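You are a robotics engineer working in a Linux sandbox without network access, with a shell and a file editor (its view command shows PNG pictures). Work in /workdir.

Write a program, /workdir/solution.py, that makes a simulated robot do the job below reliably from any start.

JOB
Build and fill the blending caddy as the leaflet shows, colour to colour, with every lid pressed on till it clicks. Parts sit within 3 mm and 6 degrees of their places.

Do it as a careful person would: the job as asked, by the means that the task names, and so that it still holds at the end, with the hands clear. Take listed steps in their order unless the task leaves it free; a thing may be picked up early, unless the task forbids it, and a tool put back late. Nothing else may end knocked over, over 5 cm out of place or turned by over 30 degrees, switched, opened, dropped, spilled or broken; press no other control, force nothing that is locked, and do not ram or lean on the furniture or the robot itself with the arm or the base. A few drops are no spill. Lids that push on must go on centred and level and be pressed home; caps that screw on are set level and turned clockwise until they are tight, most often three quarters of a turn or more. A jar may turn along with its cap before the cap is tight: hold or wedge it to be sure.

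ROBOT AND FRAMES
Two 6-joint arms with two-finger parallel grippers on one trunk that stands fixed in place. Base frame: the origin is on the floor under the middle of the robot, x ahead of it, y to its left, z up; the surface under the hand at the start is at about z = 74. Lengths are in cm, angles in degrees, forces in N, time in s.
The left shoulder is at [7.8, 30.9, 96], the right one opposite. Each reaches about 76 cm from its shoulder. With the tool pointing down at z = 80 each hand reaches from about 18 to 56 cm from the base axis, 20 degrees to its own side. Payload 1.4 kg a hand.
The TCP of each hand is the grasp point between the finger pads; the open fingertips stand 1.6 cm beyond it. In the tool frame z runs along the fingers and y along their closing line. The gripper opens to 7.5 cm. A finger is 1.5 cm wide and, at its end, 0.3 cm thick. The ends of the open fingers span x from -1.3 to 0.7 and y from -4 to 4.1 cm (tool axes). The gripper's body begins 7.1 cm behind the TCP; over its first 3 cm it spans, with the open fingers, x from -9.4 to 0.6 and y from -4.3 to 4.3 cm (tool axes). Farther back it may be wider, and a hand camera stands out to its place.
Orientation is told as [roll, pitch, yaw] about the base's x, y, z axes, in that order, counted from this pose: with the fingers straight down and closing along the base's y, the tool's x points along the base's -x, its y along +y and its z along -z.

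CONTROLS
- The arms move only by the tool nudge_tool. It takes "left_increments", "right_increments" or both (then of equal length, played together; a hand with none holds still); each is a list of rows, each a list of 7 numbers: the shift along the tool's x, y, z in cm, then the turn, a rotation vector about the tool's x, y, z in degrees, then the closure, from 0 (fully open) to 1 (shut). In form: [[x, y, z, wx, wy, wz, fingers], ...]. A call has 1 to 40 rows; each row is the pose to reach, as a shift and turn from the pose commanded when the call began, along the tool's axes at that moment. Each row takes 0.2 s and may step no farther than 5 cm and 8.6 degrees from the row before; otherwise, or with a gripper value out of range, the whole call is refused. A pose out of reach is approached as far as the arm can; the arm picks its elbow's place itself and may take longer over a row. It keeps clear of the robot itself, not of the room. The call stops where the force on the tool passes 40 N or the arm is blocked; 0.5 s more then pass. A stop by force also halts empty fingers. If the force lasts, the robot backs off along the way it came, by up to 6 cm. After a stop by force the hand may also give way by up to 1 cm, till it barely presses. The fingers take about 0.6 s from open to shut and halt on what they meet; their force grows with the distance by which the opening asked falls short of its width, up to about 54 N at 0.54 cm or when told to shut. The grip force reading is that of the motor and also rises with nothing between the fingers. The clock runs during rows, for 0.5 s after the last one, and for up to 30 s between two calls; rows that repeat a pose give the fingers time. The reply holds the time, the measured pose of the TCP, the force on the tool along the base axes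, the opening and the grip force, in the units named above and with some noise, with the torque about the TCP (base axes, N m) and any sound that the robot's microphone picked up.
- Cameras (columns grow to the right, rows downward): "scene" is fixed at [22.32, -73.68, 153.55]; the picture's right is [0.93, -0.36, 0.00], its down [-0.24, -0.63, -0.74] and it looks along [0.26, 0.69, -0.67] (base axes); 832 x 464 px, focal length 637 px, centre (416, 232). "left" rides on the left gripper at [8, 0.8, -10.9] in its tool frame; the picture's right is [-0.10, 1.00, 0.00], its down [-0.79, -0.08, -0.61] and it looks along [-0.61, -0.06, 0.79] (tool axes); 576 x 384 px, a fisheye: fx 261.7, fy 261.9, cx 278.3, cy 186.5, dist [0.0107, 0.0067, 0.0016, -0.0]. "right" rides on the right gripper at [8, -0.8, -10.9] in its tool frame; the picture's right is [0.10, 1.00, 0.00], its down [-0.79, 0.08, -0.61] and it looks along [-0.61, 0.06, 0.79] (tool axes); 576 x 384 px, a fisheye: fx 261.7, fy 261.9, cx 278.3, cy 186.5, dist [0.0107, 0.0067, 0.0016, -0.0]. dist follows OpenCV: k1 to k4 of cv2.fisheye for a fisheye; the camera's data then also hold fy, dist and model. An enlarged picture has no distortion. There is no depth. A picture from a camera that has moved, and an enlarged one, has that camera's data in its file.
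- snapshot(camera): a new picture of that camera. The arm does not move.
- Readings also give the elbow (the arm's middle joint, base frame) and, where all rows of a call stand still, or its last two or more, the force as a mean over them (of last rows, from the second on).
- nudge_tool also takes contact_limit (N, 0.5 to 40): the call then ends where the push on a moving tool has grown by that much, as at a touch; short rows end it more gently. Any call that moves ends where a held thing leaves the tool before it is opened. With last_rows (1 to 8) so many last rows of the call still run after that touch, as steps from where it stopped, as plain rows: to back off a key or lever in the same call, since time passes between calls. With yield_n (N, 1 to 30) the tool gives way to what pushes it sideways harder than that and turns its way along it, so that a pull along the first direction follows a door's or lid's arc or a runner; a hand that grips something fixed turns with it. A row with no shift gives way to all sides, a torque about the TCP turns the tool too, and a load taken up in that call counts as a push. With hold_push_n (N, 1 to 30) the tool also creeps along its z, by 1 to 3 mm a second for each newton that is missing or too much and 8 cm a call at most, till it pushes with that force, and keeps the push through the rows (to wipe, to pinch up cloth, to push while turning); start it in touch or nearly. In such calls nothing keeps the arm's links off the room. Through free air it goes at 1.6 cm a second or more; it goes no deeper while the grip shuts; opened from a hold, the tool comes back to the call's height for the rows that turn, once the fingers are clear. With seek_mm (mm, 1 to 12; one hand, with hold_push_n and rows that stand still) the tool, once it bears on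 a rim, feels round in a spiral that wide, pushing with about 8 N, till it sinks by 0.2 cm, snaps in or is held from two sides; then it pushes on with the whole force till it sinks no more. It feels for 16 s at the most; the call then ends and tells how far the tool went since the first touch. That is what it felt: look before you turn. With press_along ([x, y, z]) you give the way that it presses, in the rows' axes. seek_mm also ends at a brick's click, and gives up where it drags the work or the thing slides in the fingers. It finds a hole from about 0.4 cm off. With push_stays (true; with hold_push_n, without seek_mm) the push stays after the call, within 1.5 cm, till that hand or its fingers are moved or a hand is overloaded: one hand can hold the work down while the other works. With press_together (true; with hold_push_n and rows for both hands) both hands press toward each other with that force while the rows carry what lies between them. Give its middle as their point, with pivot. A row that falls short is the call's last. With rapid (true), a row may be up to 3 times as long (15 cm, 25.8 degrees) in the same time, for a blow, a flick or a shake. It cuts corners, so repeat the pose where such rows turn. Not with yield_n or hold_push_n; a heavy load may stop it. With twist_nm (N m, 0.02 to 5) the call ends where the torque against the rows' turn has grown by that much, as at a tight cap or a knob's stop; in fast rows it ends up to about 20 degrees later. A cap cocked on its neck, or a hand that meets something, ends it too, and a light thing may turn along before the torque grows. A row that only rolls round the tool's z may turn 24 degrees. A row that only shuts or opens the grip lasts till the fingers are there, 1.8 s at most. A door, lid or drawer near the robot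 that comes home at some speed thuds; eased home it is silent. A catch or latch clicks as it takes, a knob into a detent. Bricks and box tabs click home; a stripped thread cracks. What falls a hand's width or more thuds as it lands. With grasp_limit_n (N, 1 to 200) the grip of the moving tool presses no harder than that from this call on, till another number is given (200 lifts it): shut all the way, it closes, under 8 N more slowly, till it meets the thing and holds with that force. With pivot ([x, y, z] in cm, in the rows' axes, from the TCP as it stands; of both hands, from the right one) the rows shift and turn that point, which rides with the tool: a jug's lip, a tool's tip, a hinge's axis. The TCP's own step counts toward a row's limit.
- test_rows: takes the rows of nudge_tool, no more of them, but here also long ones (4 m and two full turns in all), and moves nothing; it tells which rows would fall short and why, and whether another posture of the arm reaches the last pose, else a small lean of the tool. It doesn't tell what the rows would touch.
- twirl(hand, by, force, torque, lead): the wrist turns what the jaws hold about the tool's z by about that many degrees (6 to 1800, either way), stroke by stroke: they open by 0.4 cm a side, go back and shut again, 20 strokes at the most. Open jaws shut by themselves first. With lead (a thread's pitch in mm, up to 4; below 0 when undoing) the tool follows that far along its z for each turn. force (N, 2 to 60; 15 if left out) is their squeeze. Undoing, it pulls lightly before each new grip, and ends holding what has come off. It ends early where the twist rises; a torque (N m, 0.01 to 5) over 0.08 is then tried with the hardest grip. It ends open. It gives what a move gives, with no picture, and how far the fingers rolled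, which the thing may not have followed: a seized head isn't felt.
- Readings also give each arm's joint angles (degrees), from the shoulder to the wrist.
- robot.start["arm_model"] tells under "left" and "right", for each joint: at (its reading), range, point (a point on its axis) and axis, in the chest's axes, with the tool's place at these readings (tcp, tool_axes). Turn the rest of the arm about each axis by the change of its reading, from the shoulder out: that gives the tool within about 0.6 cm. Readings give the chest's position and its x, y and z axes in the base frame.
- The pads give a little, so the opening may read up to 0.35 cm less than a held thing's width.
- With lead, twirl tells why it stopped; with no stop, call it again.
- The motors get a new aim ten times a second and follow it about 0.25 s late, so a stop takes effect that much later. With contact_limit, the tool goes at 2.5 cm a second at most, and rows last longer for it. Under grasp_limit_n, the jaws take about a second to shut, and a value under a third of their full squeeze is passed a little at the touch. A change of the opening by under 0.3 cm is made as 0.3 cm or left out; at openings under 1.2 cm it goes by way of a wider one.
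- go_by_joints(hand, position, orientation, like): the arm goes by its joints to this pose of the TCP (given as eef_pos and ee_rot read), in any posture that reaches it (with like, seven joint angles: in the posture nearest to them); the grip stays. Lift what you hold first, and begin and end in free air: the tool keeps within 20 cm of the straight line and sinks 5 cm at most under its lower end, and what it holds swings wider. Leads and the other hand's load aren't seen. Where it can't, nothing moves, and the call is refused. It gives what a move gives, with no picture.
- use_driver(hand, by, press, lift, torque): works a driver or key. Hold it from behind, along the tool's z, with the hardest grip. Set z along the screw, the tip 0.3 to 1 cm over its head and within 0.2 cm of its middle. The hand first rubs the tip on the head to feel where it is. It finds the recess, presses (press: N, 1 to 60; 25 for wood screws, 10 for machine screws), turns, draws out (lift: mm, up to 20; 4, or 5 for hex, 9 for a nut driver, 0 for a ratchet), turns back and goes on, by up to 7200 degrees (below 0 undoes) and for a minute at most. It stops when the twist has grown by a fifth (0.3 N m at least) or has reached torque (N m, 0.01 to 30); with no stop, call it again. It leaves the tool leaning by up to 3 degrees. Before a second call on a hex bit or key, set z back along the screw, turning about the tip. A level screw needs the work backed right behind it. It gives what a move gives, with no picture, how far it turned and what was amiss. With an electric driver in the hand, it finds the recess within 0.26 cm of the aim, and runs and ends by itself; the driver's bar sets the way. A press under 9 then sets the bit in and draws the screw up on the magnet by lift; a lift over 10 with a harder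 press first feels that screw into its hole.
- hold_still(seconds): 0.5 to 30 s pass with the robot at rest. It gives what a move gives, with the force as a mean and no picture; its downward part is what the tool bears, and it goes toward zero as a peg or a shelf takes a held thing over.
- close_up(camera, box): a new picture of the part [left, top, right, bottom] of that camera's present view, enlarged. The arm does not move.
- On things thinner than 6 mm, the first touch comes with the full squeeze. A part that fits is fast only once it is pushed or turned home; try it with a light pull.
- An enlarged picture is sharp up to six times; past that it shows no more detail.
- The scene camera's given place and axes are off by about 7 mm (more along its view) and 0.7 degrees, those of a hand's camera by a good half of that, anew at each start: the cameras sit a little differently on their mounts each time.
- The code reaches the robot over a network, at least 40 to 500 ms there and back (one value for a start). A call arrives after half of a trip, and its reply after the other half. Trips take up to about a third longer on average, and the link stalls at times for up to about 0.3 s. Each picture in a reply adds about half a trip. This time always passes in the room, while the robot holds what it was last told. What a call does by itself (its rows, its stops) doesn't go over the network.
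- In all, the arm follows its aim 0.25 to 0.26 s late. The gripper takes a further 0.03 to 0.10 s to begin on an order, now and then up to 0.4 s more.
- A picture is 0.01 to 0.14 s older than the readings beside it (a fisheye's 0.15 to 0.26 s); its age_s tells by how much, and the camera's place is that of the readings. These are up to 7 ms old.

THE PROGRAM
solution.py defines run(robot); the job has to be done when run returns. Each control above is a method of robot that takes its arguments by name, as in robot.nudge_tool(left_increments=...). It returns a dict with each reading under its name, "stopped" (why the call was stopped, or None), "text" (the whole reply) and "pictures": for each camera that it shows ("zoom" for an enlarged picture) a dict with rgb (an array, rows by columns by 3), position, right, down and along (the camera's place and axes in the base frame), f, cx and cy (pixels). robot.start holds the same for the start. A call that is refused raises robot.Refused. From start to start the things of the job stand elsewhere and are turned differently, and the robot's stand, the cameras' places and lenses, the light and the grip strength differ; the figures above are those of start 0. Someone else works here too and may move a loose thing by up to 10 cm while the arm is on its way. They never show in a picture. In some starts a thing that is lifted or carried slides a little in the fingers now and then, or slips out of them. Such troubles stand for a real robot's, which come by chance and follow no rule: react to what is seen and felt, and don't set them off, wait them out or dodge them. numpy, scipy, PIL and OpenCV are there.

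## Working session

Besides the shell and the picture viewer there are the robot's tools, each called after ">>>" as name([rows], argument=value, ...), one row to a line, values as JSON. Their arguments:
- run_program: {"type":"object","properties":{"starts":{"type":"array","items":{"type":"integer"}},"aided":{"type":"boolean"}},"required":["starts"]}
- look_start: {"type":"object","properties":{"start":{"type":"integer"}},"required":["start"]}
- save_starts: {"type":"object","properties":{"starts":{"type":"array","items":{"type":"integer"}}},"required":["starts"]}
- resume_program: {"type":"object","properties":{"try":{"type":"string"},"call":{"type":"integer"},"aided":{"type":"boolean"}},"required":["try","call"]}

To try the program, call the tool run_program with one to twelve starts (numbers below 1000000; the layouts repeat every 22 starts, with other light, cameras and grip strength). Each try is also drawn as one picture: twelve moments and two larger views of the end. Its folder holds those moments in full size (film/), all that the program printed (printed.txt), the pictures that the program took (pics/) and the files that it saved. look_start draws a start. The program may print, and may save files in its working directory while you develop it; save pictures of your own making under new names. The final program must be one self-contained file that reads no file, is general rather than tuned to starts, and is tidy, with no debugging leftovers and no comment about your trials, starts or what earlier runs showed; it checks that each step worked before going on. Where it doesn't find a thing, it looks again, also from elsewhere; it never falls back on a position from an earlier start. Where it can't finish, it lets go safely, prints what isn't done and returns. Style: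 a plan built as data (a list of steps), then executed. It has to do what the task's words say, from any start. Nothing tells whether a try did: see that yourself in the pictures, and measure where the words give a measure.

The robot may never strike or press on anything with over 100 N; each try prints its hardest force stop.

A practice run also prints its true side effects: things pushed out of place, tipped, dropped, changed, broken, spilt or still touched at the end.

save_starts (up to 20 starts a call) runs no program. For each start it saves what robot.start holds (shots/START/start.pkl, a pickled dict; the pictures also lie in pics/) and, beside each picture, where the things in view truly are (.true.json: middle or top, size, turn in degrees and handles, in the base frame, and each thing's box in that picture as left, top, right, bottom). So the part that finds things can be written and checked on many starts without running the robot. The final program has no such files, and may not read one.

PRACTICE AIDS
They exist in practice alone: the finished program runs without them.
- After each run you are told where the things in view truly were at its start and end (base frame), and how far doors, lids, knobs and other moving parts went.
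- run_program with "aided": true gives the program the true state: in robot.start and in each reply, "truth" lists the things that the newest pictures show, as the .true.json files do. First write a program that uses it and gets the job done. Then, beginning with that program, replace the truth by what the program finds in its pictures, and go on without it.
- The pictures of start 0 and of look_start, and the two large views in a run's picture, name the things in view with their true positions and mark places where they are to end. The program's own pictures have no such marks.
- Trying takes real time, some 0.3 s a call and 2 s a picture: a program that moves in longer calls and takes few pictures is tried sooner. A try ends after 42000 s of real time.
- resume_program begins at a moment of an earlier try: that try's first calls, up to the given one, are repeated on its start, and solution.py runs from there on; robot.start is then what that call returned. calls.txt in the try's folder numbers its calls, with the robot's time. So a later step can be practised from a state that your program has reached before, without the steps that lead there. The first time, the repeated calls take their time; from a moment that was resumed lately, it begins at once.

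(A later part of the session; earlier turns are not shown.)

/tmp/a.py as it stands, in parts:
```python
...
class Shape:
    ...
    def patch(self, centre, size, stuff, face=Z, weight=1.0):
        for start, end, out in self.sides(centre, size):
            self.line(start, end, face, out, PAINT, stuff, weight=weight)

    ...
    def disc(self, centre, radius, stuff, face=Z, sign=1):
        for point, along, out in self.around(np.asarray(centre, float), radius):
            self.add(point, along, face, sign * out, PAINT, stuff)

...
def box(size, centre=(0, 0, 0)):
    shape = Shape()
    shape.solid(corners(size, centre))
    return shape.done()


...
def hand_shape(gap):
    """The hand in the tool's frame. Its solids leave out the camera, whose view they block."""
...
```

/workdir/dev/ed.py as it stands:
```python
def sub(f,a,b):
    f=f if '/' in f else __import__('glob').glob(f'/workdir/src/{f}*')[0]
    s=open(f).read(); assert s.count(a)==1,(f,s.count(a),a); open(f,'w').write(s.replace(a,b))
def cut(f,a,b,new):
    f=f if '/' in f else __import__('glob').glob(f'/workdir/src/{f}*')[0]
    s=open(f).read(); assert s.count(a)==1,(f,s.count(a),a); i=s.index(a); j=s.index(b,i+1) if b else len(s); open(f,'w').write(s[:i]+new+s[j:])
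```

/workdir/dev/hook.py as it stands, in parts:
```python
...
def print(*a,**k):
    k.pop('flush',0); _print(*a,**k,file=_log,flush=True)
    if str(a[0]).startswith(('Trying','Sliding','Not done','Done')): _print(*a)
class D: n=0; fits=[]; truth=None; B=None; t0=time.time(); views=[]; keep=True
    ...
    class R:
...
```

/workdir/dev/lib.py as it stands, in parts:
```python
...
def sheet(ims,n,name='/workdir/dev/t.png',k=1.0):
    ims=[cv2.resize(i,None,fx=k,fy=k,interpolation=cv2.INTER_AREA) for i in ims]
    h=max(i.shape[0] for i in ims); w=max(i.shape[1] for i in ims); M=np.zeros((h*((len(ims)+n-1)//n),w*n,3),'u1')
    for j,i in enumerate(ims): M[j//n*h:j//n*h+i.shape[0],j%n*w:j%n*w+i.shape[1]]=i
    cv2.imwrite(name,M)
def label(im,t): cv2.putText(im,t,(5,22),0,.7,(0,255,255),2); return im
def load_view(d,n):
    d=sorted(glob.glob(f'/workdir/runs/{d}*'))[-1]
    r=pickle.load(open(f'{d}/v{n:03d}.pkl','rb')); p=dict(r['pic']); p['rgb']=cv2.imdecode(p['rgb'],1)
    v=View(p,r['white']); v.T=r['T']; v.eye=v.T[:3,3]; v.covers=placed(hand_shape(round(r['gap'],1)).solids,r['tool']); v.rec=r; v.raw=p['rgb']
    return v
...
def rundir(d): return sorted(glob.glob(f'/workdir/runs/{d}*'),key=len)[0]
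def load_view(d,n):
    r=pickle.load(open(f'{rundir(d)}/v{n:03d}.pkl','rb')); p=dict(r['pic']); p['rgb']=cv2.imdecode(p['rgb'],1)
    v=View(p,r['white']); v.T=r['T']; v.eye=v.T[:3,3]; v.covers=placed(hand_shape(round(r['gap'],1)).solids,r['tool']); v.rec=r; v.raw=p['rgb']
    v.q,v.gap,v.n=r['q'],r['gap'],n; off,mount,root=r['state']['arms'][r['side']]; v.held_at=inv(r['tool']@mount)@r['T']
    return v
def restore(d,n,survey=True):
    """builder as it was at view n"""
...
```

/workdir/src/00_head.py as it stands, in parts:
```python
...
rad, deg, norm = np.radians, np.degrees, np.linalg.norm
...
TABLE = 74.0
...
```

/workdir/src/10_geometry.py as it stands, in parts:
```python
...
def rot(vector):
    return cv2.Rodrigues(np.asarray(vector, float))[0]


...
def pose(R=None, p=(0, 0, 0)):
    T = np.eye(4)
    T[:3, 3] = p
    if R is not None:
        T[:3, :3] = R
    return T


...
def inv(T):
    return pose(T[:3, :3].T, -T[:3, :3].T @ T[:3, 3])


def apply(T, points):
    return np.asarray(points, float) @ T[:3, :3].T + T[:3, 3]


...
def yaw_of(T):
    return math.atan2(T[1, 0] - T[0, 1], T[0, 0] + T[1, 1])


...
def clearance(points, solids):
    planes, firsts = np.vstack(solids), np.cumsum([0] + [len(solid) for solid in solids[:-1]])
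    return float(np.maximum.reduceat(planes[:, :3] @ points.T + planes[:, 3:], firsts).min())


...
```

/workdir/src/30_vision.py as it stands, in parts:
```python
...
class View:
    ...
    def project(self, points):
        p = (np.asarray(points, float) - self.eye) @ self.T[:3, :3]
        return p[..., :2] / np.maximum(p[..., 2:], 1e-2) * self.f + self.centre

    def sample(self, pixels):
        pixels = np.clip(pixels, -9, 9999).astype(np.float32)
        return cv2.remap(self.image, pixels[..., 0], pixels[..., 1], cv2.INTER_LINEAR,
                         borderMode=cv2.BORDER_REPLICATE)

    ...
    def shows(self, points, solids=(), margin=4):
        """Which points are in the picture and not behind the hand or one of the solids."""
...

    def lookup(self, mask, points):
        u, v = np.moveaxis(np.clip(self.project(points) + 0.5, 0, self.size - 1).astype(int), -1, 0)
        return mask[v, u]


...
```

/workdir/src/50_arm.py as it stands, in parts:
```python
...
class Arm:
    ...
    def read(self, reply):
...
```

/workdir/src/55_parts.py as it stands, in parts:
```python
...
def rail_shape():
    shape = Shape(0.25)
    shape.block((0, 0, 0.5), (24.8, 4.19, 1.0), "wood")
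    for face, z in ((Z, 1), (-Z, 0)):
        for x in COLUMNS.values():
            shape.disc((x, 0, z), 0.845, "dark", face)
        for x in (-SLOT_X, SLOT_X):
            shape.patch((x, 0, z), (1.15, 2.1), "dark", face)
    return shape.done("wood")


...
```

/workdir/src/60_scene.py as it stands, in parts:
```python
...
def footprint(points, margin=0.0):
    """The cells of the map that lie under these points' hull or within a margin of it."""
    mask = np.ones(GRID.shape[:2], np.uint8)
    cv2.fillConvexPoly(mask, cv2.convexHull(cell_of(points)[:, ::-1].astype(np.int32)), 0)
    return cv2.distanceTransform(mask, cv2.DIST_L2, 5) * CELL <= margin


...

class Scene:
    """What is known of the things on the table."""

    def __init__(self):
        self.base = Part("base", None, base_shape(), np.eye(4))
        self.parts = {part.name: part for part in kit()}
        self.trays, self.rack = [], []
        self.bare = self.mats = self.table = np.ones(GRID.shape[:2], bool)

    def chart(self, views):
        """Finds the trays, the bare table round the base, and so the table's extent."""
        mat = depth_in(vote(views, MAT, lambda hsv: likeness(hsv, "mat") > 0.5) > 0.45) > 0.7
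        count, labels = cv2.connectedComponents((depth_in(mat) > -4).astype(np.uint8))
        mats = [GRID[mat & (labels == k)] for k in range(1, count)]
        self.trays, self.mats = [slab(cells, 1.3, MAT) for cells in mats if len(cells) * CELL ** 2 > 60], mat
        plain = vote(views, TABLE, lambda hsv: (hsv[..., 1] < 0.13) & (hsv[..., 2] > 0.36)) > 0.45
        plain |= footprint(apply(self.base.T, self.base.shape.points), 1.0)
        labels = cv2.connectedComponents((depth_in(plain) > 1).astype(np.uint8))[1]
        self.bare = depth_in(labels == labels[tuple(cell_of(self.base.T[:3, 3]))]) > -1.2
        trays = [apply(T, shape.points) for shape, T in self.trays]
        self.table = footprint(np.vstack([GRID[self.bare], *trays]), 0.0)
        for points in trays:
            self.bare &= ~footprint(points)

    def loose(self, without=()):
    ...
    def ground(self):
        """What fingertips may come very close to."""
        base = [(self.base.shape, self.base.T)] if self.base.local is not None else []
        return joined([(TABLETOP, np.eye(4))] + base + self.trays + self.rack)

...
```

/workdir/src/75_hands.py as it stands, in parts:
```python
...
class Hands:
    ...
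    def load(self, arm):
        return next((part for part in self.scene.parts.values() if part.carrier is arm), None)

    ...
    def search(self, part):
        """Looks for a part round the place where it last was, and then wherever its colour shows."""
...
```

View /workdir/dev/t.png

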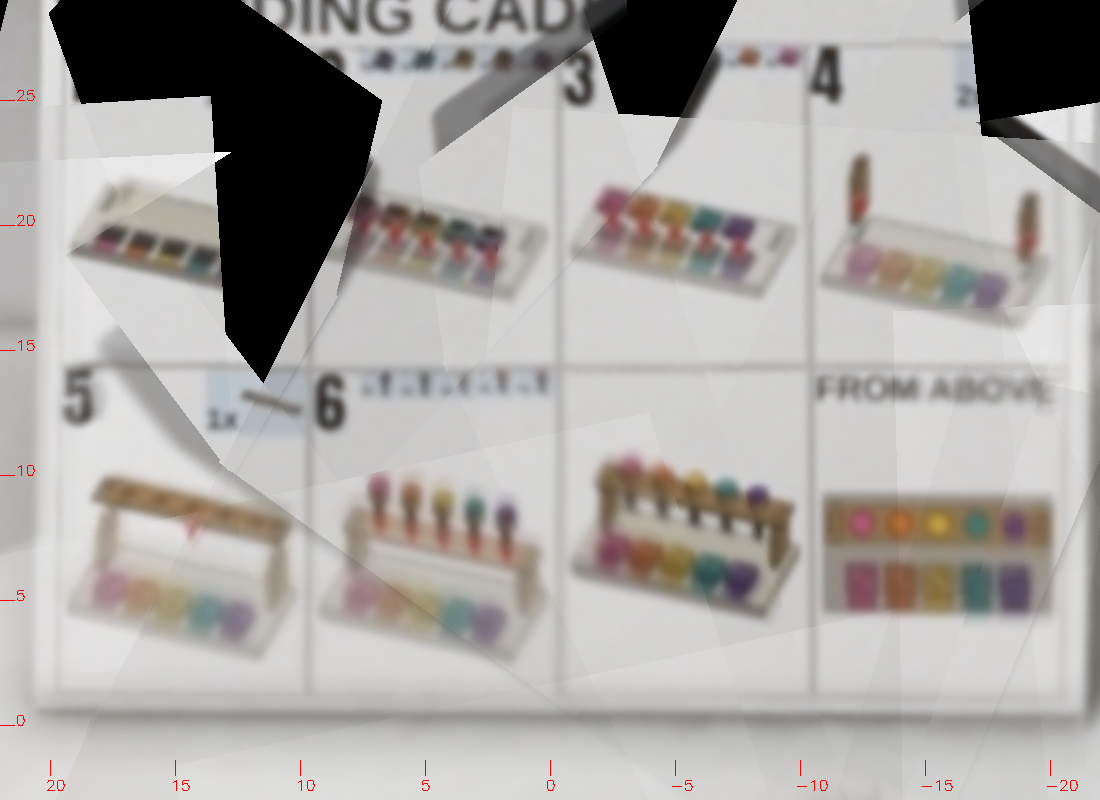

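```bash
cd /workdir/runs/021_start3; sed -n '22,52p' calls.txt | tr '\n' ';' | cut -c1-1200; echo; ls pics | grep png | head -70 | tr '\n' ' '; ls pics | wc -l; grep -n "^    v\(1[0-9]\)" log.txt | head -3
```

```text
22 31.6 s nudge_tool;23 31.6 s close_up;24 34.0 s nudge_tool;25 34.1 s close_up;26 37.5 s nudge_tool;27 63.0 s nudge_tool;28 68.2 s nudge_tool;29 68.2 s close_up;30 69.8 s nudge_tool;31 71.5 s nudge_tool;32 72.9 s nudge_tool;33 78.9 s nudge_tool;34 78.9 s close_up;35 81.5 s nudge_tool;36 86.2 s nudge_tool;37 93.5 s nudge_tool;38 93.5 s close_up;39 95.0 s nudge_tool;40 96.4 s nudge_tool;41 98.4 s nudge_tool;42 105.4 s nudge_tool;43 110.3 s nudge_tool;44 110.4 s close_up;45 113.1 s nudge_tool;46 117.5 s nudge_tool;47 117.6 s close_up;48 119.8 s nudge_tool;49 121.0 s nudge_tool;50 122.2 s nudge_tool;51 123.3 s nudge_tool;52 124.5 s nudge_tool;

000_left.png 000_right.png 000_scene.png 005_zoom.png 007_zoom.png 010_zoom.png 011_zoom.png 013_zoom.png 016_zoom.png 020_zoom.png 022_zoom.png 025_zoom.png 026_zoom.png 028_zoom.png 031_zoom.png 037_zoom.png 043_zoom.png 049_zoom.png 056_zoom.png 060_zoom.png 079_zoom.png 084_zoom.png 111_zoom.png 116_zoom.png 124_zoom.png 126_zoom.png 127_zoom.png 133_zoom.png 145_zoom.png 162_zoom.png 166_zoom.png 174_zoom.png 177_zoom.png 178_zoom.png 180_zoom.png 191_zoom.png 209_zoom.png 212_zoom.png 220_zoom.png 222_zoom.png 223_zoom.png 226_zoom.png 243_zoom.png 247_zoom.png 255_zoom.png 257_zoom.png 258_zoom.png 260_zoom.png 272_zoom.png 289_zoom.png 292_zoom.png 303_zoom.png 305_zoom.png 306_zoom.png 309_zoom.png 321_zoom.png 339_zoom.png 342_zoom.png 347_zoom.png 350_zoom.png 351_zoom.png 357_zoom.png 375_zoom.png 378_zoom.png 379_zoom.png 396_zoom.png 401_zoom.png 403_zoom.png 404_zoom.png 406_zoom.png 300
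2:    v13 caddy 0.16/73 [0.0 0.0 0.0|0.0 0.0 0.0]
6:    v15 caddy 0.46/197 [0.0 0.0 0.0|0.0 0.0 0.0]
9:    v17 caddy 0.97/434 [-12.9 5.2 -12.4|0.6 4.7 0.1]
```

```bash
cd /workdir; cp solution.py bak/solution_021.py; cat > solution.py <<'E'
import cv2
def run(robot):
    print(robot.start['text'][:900])
    cv2.imwrite('d_scene.png',robot.snapshot(camera='scene')['pictures']['scene']['rgb'][:,:,::-1])
    cv2.imwrite('d_left.png',robot.snapshot(camera='left')['pictures']['left']['rgb'][:,:,::-1])
    cv2.imwrite('d_right.png',robot.snapshot(camera='right')['pictures']['right']['rgb'][:,:,::-1])
E
```

```text
(no output)
```

>>> resume_program(try="021_start3", call=28, aided=true)

```text
start 3: the program ran to its end; ended at 68 s after 3 calls; force stops 0; side effects: none; picture: runs/022_start3/film.png
truly, at the start (base frame, cm): caddy base middle [50.3, 6.2, 75.0], turned 158.0 degrees; pink ink cube middle [43.2, 32.1, 75.9], turned -63.0 degrees; pink mini blender middle [55.0, -29.9, 80.0], turned -103.0 degrees; orange ink cube middle [41.0, 40.7, 75.9], turned -110.0 degrees; orange mini blender middle [58.1, -16.5, 80.0], turned -103.0 degrees; yellow ink cube middle [51.4, 47.1, 75.9], turned -3.0 degrees; yellow mini blender middle [53.9, -34.4, 80.0], turned -103.0 degrees; teal ink cube middle [50.6, 29.3, 75.9], turned 155.0 degrees; teal mini blender middle [57.0, -21.0, 80.0], turned -103.0 degrees; purple ink cube middle [54.8, 39.1, 75.9], turned -21.0 degrees; purple mini blender middle [56.0, -25.5, 80.0], turned -103.0 degrees; wooden upright middle [48.6, -17.6, 79.3], turned -103.0 degrees; wooden upright middle [45.9, -29.3, 79.3], turned -103.0 degrees; tool rail middle [39.1, -21.6, 76.2], turned -103.0 degrees; pink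 lid middle [35.8, 31.7, 75.4], turned 151.0 degrees; orange lid middle [50.3, 23.5, 75.4], turned 79.0 degrees
truly, at the end (base frame, cm): caddy base middle [50.3, 6.2, 75.0], turned 158.0 degrees; pink ink cube middle [43.2, 32.1, 75.9], turned -63.0 degrees; pink mini blender middle [55.0, -29.9, 80.0], turned -103.0 degrees; orange ink cube middle [41.0, 40.7, 75.9], turned -110.0 degrees; orange mini blender middle [58.1, -16.5, 80.0], turned -103.0 degrees; yellow ink cube middle [51.4, 47.1, 75.9], turned -3.0 degrees; yellow mini blender middle [53.9, -34.4, 80.0], turned -103.0 degrees; teal ink cube middle [50.6, 29.3, 75.9], turned 155.0 degrees; teal mini blender middle [57.0, -21.0, 80.0], turned -103.0 degrees; purple ink cube middle [54.8, 39.1, 75.9], turned -21.0 degrees; purple mini blender middle [56.0, -25.5, 80.0], turned -103.0 degrees; wooden upright middle [48.6, -17.6, 79.3], turned -103.0 degrees; wooden upright middle [45.9, -29.3, 79.3], turned -103.0 degrees; tool rail middle [39.1, -21.6, 76.2], turned -103.0 degrees; pink lid middle [35.8, 31.7, 75.4], turned 151.0 degrees; orange lid middle [50.3, 23.5, 75.4], turned 79.0 degrees
t: 68.2
left_eef_pos: [51.19, 9.7, 80.08]
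left_ee_rot: [6.7, 0.0, 65.7]
left_wrist_force: [4.0, -1.9, -0.6]
left_mean force: [1.53, -0.49, -0.47]
left_wrist_torque: [-0.03, 0.04, 0.0]
left_finger_gap: 7.0
left_grasp_force: 0.0
left_joint angles: [19.3, 73.5, 0.0, 29.2, 83.9, 90.6, 85.1]
left_elbow: [31.8, 21.01, 103.48]
right_eef_pos: [27.82, -45.54, 99.6]
right_ee_rot: [-0.5, -9.4, -34.5]
right_wrist_force: [0.2, 0.4, 0.0]
right_mean force: [0.03, -0.19, 0.12]
right_wrist_torque: [0.01, -0.02, -0.01]
right_finger_gap: 7.51
right_grasp_force: 0.0
right_joint angles: [-35.1, 0.1, 0.0, 100.0, 70.5, 90.4, -0.6]
right_elbow: [7.7, -31.19, 122.4]
left joints allow a turn about the tool's z of: [0.0, -30.0]
chest position: [0.0, 0.02, 96.0]
chest axes: [[1.0, 0.0, 0.0], [0.0, 1.0, 0.0], [0.0, 0.0, 1.0]]
```

```bash
cd /workdir; python - <<'E'
import cv2,numpy as np
a=cv2.imread('runs/022_start3/d_scene.png'); b=cv2.imread('runs/022_start3/d_left.png')
b=cv2.resize(b,None,fx=464/384,fy=464/384); cv2.imwrite('dev/t.png',np.clip(cv2.hconcat([a,b])*1.4,0,255).astype('u1'))
E
cd dev; python - <<'E'
from lib import *
for s in (0,2,3,4,5,7,8,10,11,12,13,14):
    v=load_view(f'021_start{s}',13); st=v.rec['state']; t=[t for t in v.rec['truth'] if t['name']=='caddy base'][0]
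    print(s,[deg(st['arms'][k][0]).round(1) for k in('left','right')],(st['base'][:2,3]-t['centre'][:2]).round(1))
E
```

```text
0 [array([-0.7,  0.4, -0.6, -1.6, -0.7, -1.3]), array([-0.5,  0.3, -0.3, -0.6, -0.4, -1.2])] [ 0.5 -0.4]Traceback (most recent call last):
  File "<stdin>", line 4, in <module>
TypeError: 'NoneType' object is not subscriptable
```

View /workdir/dev/t.png

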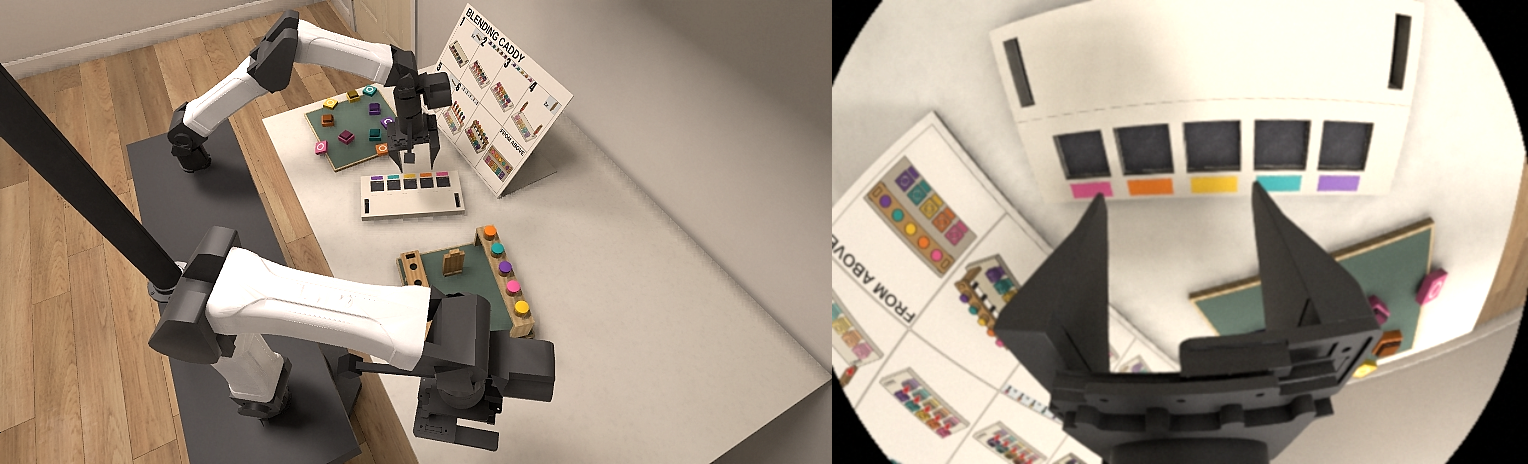

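```bash
cd /workdir/dev; cat > c9.py <<'E'
from lib import *
import re
for s in (0,2,3,4,5,7,8,10,11,12,13,14):
    L=open(rundir(f'021_start{s}')+'/log.txt').read(); m=re.search(r'v(\d+) caddy \S+ (\[.*\])',L); n=int(m[1])
    v=load_view(f'021_start{s}',n); st=v.rec['state']; t=[t for t in v.rec['truth'] if t['name']=='caddy base'][0]
    loose=np.array([[float(x) for x in re.split(r'[ |]',g)] for g in re.findall(r'loose 0\.[89]\S+ \[(.*)\]',L)])
    print(s,*[deg(st['arms'][k][0]).round(1) for k in('left','right')],(st['base'][:2,3]-t['centre'][:2]).round(1),m[2],'loose rms',np.sqrt((loose**2).mean(0)).round(0))
E
python c9.py; grep -A12 "^pick pink cube" ../runs/021_start3/log.txt | cut -c1-120
```

```text
0 [-0.7  0.4 -0.6 -1.6 -0.7 -1.3] [-0.5  0.3 -0.3 -0.6 -0.4 -1.2] [ 0.5 -0.4] [-0.7 -1.3 0.3|0.1 0.1 -0.2] loose rms [1. 1. 1. 1. 1. 1.]
2 [2.4 0.  0.6 2.3 1.6 1.2] [ 1.2 -0.3  0.6 -1.3 -0.6 -2.2] [-0.6  1.2] [0.8 0.1 2.4|-0.9 0.4 -0.0] loose rms [2. 2. 2. 1. 2. 1.]
3 [-2.9  0.3 -0.7 -5.7  1.  -0.6] [-4.7  0.3  1.   3.  -1.7  2.3] [ 0.9 -2.7] [0.0 0.0 0.0|0.0 0.0 0.0] loose rms [3. 1. 1. 1. 1. 1.]
4 [ 0.4  0.3 -0.3 -0.6 -1.  -2.1] [ 1.1  0.1 -0.4 -2.3  1.1 -0.3] [0.6 0.4] [-0.0 2.3 1.2|0.2 0.3 0.0] loose rms [1. 2. 1. 4. 2. 1.]
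5 [ 1.3  0.   0.5  0.3  0.  -0.6] [ 1.6  0.4 -0.8 -1.7  0.3 -0.9] [0.  0.8] [-1.4 -0.5 0.6|0.0 0.2 0.0] loose rms [3. 3. 2. 1. 2. 1.]
7 [0.8 0.6 0.3 1.2 3.3 0.9] [-0.3  0.1  0.4  1.2  0.  -2.7] [-0.6 -0.4] [-1.6 -1.2 -0.2|0.1 0.1 0.0] loose rms [2. 2. 1. 1. 5. 1.]
8 [ 0.1  0.   0.4 -1.4  3.1 -2.2] [-0.9 -0.1  0.7  0.3  0.5 -3.6] [ 0.  -0.8] [0.7 1.7 2.5|0.2 0.3 0.0] loose rms [2. 3. 1. 2. 5. 1.]
10 [-0.2 -0.4  0.9  0.9 -1.2  1.6] [-0.4  0.5  0.   1.3 -1.8  2.9] [-0.6  0.5] [-0.3 -1.6 2.9|-0.2 0.3 -0.1] loose rms [2. 2. 2. 2. 1. 1.]
11 [ 1.   0.4 -0.1  1.3  2.4 -1.6] [ 0.3  0.1  0.1  0.5  0.7 -2.8] [-0.5 -0.1] [-1.0 0.8 -0.1|-0.2 0.4 0.0] loose rms [0. 0. 0. 1. 0. 1.]
12 [ 2.4  0.4  0.9  3.1  3.5 -2.2] [ 0.4 -0.2  0.7  0.6 -0.1  0.6] [-0.8  0.4] [2.6 -0.6 1.8|0.3 0.0 -0.0] loose rms [2. 2. 1. 2. 1. 1.]
13 [-0.8  0.2  0.  -0.6  0.3  2.8] [-0.2  0.6  0.3  1.4  1.7 -0.5] [-0.2 -0.5] [-1.0 1.3 0.1|-0.3 0.3 -0.1] loose rms [2. 2. 2. 2. 1. 4.]
14 [ 1.4  0.3 -0.3 -1.1  1.3 -2. ] [ 0.5  0.6 -1.4 -2.   1.   1.8] [0.8 0.5] [-0.2 -1.0 0.5|-0.0 0.5 -0.1] loose rms [2. 3. 1. 2. 2. 1.]
pick pink cube t=192 real=280 cpu=35
   grip left pitch 13 width 3.3 open 4.7 cost 0.7 at [45.56 29.77 75.02] tilt 3
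    v21 loose 0.93/197 [3.4 -0.5 -2.0|-0.1 -1.3 -0.5]
    v22 held 0.98/181 [2.3 0.5 -0.2|-0.3 -1.0 0.1]
insert pink cube t=215 real=303 cpu=37
    v23 caddy 0.98/255 [5.9 -4.5 0.2|-1.6 0.2 -0.2]
    v24 held 0.98/179 [-0.4 -0.3 0.1|-0.1 0.3 -0.1]
    v24 caddy 0.98/231 [-0.4 0.2 0.4|0.0 -0.0 -0.0]
   line [4.6 -0.8 29.4|-1.7 -0.7 1.1]  TRUE [ 4.27  0.22 29.5 ] yaw 1 tilt 2
    v25 held 0.99/182 [0.7 -0.3 0.1|0.0 0.5 0.0]
    v25 caddy 0.95/238 [1.6 0.8 0.6|-0.1 0.1 0.3]
   line [0.8 1.7 8.5|-0.1 -0.4 -0.4]  TRUE [0.26 2.21 8.5 ] yaw -1 tilt 0
   lower 0.45 of 0.60 [0.4 -0.7 4.5|-0.4 -0.1 -0.1] F [ 2.2 -1.6  7.1]
```

```bash
cd /workdir/dev; grep -B3 -A14 "^pick purple cube" ../runs/021_start7/log.txt | grep -v "^--" | cut -c1-130 | sed -n '4,22p'; echo; grep -B8 -A3 "cannot be set" ../runs/021_start5/log.txt | cut -c1-130; grep -B5 "not where" ../runs/021_start12/log.txt | head -8 | cut -c1-130; python - <<'E'
from lib import *
sheet([label(cv2.imread(f'../runs/021_start{s}/v{n:03d}.jpg'),f'{s}:{n}') for s,n in((0,132),(4,133),(5,75),(13,29))],4,k=.65)
E
```

```text
pick purple cube t=297 real=458 cpu=37
   grip left pitch -7 width 3.3 open 4.7 cost 0.5 at [27.47 39.22 74.14] tilt 2
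    v42 loose 0.92/197 [-4.1 -5.3 -1.9|2.1 3.0 -1.7]
    v43 held 0.98/218 [2.2 0.3 -0.5|0.6 -1.1 0.1]
insert purple cube t=318 real=481 cpu=39
Trying to set the purple ink cube in its pocket: there is no clear way for the arm.
insert purple cube t=323 real=487 cpu=39
Trying to set the purple ink cube in its pocket: there is no clear way for the arm.
lay_down purple cube t=328 real=493 cpu=39
Trying to set the purple ink cube in its pocket: there is no clear way for the arm.
insert purple cube t=333 real=500 cpu=40
    v44 caddy 0.86/397 [-1.0 -0.1 -1.5|-0.1 0.3 0.1]
    v45 held 0.99/222 [0.7 -0.1 -0.2|0.1 0.3 0.1]
    v45 caddy 0.98/177 [-0.1 -0.3 -0.0|0.2 0.1 0.0]
   line [-0.1 0.8 28.2|0.5 -0.1 -0.8]  TRUE [-0.21 -0.06 28.5 ] yaw -1 tilt 0

pick orange cube t=158 real=245 cpu=27
   grip left pitch -16 width 3.3 open 4.7 cost 1.0 at [25.69 44.04 74.59] tilt 10
    v23 loose 0.90/193 [-2.7 -2.0 3.2|1.7 7.7 0.2]
    v24 held 0.99/232 [1.9 0.1 -3.8|-2.2 0.7 -0.6]
insert orange cube t=180 real=267 cpu=28
    v25 caddy 0.96/400 [0.2 0.9 0.6|-0.0 0.4 0.2]
    v26 held 1.00/201 [0.1 0.0 -0.3|-0.7 0.2 -0.3]
    v26 caddy 1.00/183 [-0.1 -0.0 0.1|0.0 -0.0 0.0]
Trying to set the orange ink cube in its pocket: the orange cube cannot be set in as it is held.
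lay_down orange cube t=192 real=286 cpu=28
    v27 held 0.97/194 [0.1 0.3 0.3|-0.2 -0.2 -0.1]
   lower 0.19 of 0.00 [-1.0 -1.5 1.9|-0.5 0.2 0.3] F [1.1 0.1 4.5]
   v36 seated 0.98/180 [-0.2 -0.3 -0.3|0.5 0.1 -0.1]  TRUE [ 0.05  0.36 -0.5 ] yaw 0 tilt 0
pick teal cube t=378 real=530 cpu=39
   grip left pitch 0 width 3.3 open 4.7 cost 0.7 at [30.37 12.01 74.67] tilt 14
    v37 recognise teal cube 0.00/0 at [0.  0.  0.7] tilt 0 cpu 0.0 TRUE [27.5, 19.2, 75.0] tilt 0
    v37 loose 0.01/2 [0.0 0.0 0.0|0.0 0.0 0.0]
Trying to set the teal ink cube in its pocket: the teal cube is not where it was.
--
   grip right pitch 60 width 0.98 open 1.9 cost 3.5 at [ 55.9  -17.29  76.19] tilt 90
```

View /workdir/dev/t.png

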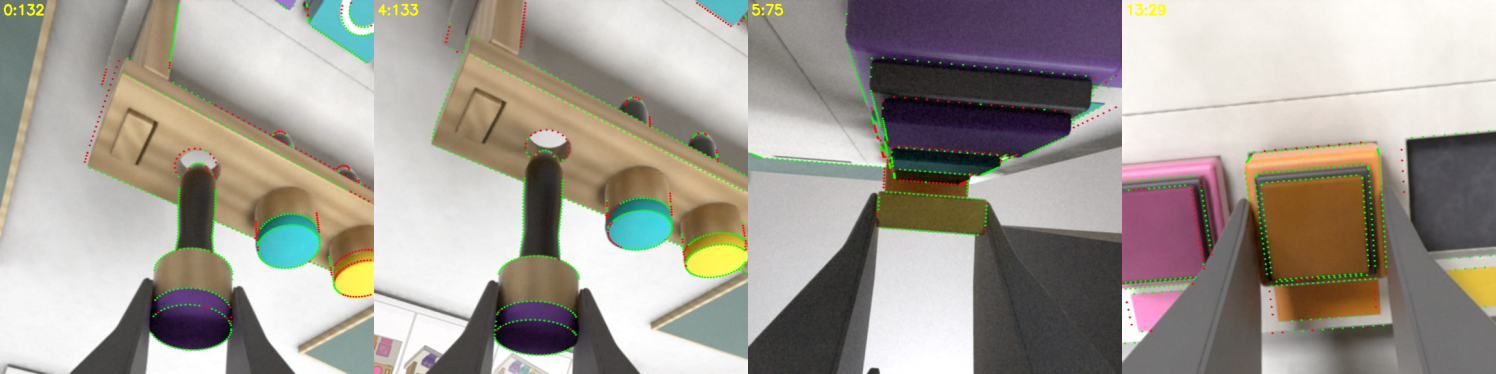

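```bash
cd /workdir/dev; python - <<'E'
from ed import *
# rail holes
sub('55','shape.disc((x, 0, z), 0.845, "dark", face)','shape.disc((x, 0, z), 0.845, "any", face)')
sub('55','shape.patch((x, 0, z), (1.15, 2.1), "dark", face)','shape.patch((x, 0, z), (1.15, 2.1), "any", face)')
# leaflet
sub('60','''class Scene:
''','''def find_leaflet(views):
    """The board that leans behind the work, by its two rows of drawings, as a list of shape and pose."""
    lean, columns = rot(Y * rad(29)), (15, 5, -5, -15)
    inked = [(0, y + aside, z) for y in columns for z in (5.5, 8, 19) for aside in (-2, 2)]
    blank = [(0, y + aside, z) for y in columns for z in (1.8, 15.2, 24) for aside in (-2, 2)]
    feet = np.array([(x, y, TABLE) for x in np.arange(48, 86, 1.5) for y in np.arange(-40, 46, 1.5)])
    yaws = rad(np.arange(-40, 41, 5))
    scores = np.zeros((len(yaws), len(feet)))
    for view, (k, yaw) in itertools.product(views, enumerate(yaws)):
        for points, sign in ((inked, 1), (blank, -1)):
            scores[k] += sign * view.lookup(view.ink, feet[:, None] + points @ (rot(Z * yaw) @ lean).T).mean(1)
    k, foot = np.unravel_index(scores.argmax(), scores.shape)
    board = box((3, 45, 33), (0, 0, 15))
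    return [(board, pose(rot(Z * yaws[k]) @ lean, feet[foot]))] if scores.max() > 0.8 else []


class Scene:
''')
sub('60','self.trays, self.rack = [], []','self.trays, self.rack, self.leaflet = [], [], []')
sub('60','''        """Finds the trays, the bare table round the base, and so the table's extent."""
''','''        """Finds the leaflet, the trays, the bare table round the base, and so the table's extent."""
        self.leaflet = find_leaflet(views)
''')
sub('60','''        for points in trays:
            self.bare &= ~footprint(points)
''','''        for points in trays + [apply(T, shape.points) for shape, T in self.leaflet]:
            self.bare &= ~footprint(points)
''')
sub('60','base + self.trays + self.rack)','base + self.trays + self.rack + self.leaflet)')
sub('30','''    def lookup(self, mask, points):''','''    @functools.cached_property
    def ink(self):
        """For each pixel: above zero on print, below zero on plain paper, and zero on the dark hand."""
        light = cv2.blur(self.image.min(2), (5, 5))
        paper = cv2.dilate(light, np.ones((35, 35)))
        ink = (np.clip((0.9 - light / (paper + 1e-3)) / 0.2, 0, 1) - 0.4) * (light > 0.15) * (paper > 0.45)
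        return np.pad(ink[1:-1, 1:-1], 1)

    def lookup(self, mask, points):''')
E
cat > l2.py <<'E'
from lib import *
import lib,re
ims=[]
for run in sys.argv[1:]:
    L=open(rundir(run)+'/log.txt').read(); n=int(re.search(r'v(\d+) caddy',L)[1])
    B,_=restore(run,n,False); t=time.process_time()
    src=open('/workdir/src/60_scene.py').read(); f=src[src.index('def find_leaflet'):src.index('class Scene')].replace('    k, foot =','    print(round(scores.max(),2),end=" ")\n    k, foot =')
    exec(f,lib.__dict__); R=lib.find_leaflet(B.views); print(run,'%.1f s'%(time.process_time()-t),end=' ')
    if not R: print('NONE'); continue
    sh,T=R[0]; print(T[:2,3],round(deg(yaw_of(T))),end=' ')
    g=np.stack(np.meshgrid(0.,np.arange(24,-24,-1/5),np.arange(33,-3,-1/5),indexing='ij'),-1)[0].transpose(1,0,2); P=apply(T,g)
    Rr=[(v.sample(v.project(P)),v.shows(P.reshape(-1,3)).reshape(P.shape[:2])) for v in B.views]; I=sum(i*s[...,None] for i,s in Rr)/np.maximum(sum(s for i,s in Rr),1)[...,None]
    ims.append(label(np.clip(I*300,0,255).astype('u1')[:,:,::-1].copy(),run[9:]))
    best=(99,0)
    for p in sorted(glob.glob(rundir(run)+'/v*.pkl')):
        r=pickle.load(open(p,'rb')); best=min(best,(clearance(apply(inv(T)@r['tool'],hand_shape(round(r['gap'],1)).points),sh.solids),p[-7:-4]))
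    print('nearest %.1f at %s'%best)
sheet(ims,5)
E
python l2.py 020_start1 020_start6 020_start9 021_start{0,2,3,4,5,7,8,10,11,12,13,14}
```

```text
2.07 020_start1 0.5 s [76.5 23. ] -15 nearest 11.4 at 138
3.51 020_start6 0.5 s [70.5 18.5] 5 nearest 7.6 at 039
2.87 020_start9 0.5 s [69.  5.] -5 nearest 7.2 at 055
3.49 021_start0 0.6 s [78. 11.] 0 nearest 14.3 at 078
2.54 021_start2 0.6 s [69.  15.5] -5 nearest 7.3 at 079
3.3 021_start3 0.6 s [70.5 11. ] 0 nearest 7.3 at 088
3.55 021_start4 0.5 s [70.5  0.5] -5 nearest 10.3 at 111
3.38 021_start5 0.6 s [67.5 23. ] 15 nearest 5.9 at 080
3.16 021_start7 0.5 s [72. 14.] 0 nearest 12.5 at 049
3.57 021_start8 0.5 s [58.5 -2.5] -10 nearest 5.1 at 130
3.55 021_start10 0.5 s [67.5  2. ] 20 nearest 0.7 at 048
3.58 021_start11 0.6 s [63.  21.5] 0 nearest 9.8 at 013
3.61 021_start12 0.6 s [67.5  5. ] 20 nearest 1.0 at 029
3.87 021_start13 0.6 s [60.  15.5] 0 nearest 6.5 at 050
3.54 021_start14 0.5 s [67.5 11. ] 0 nearest 10.2 at 031
```

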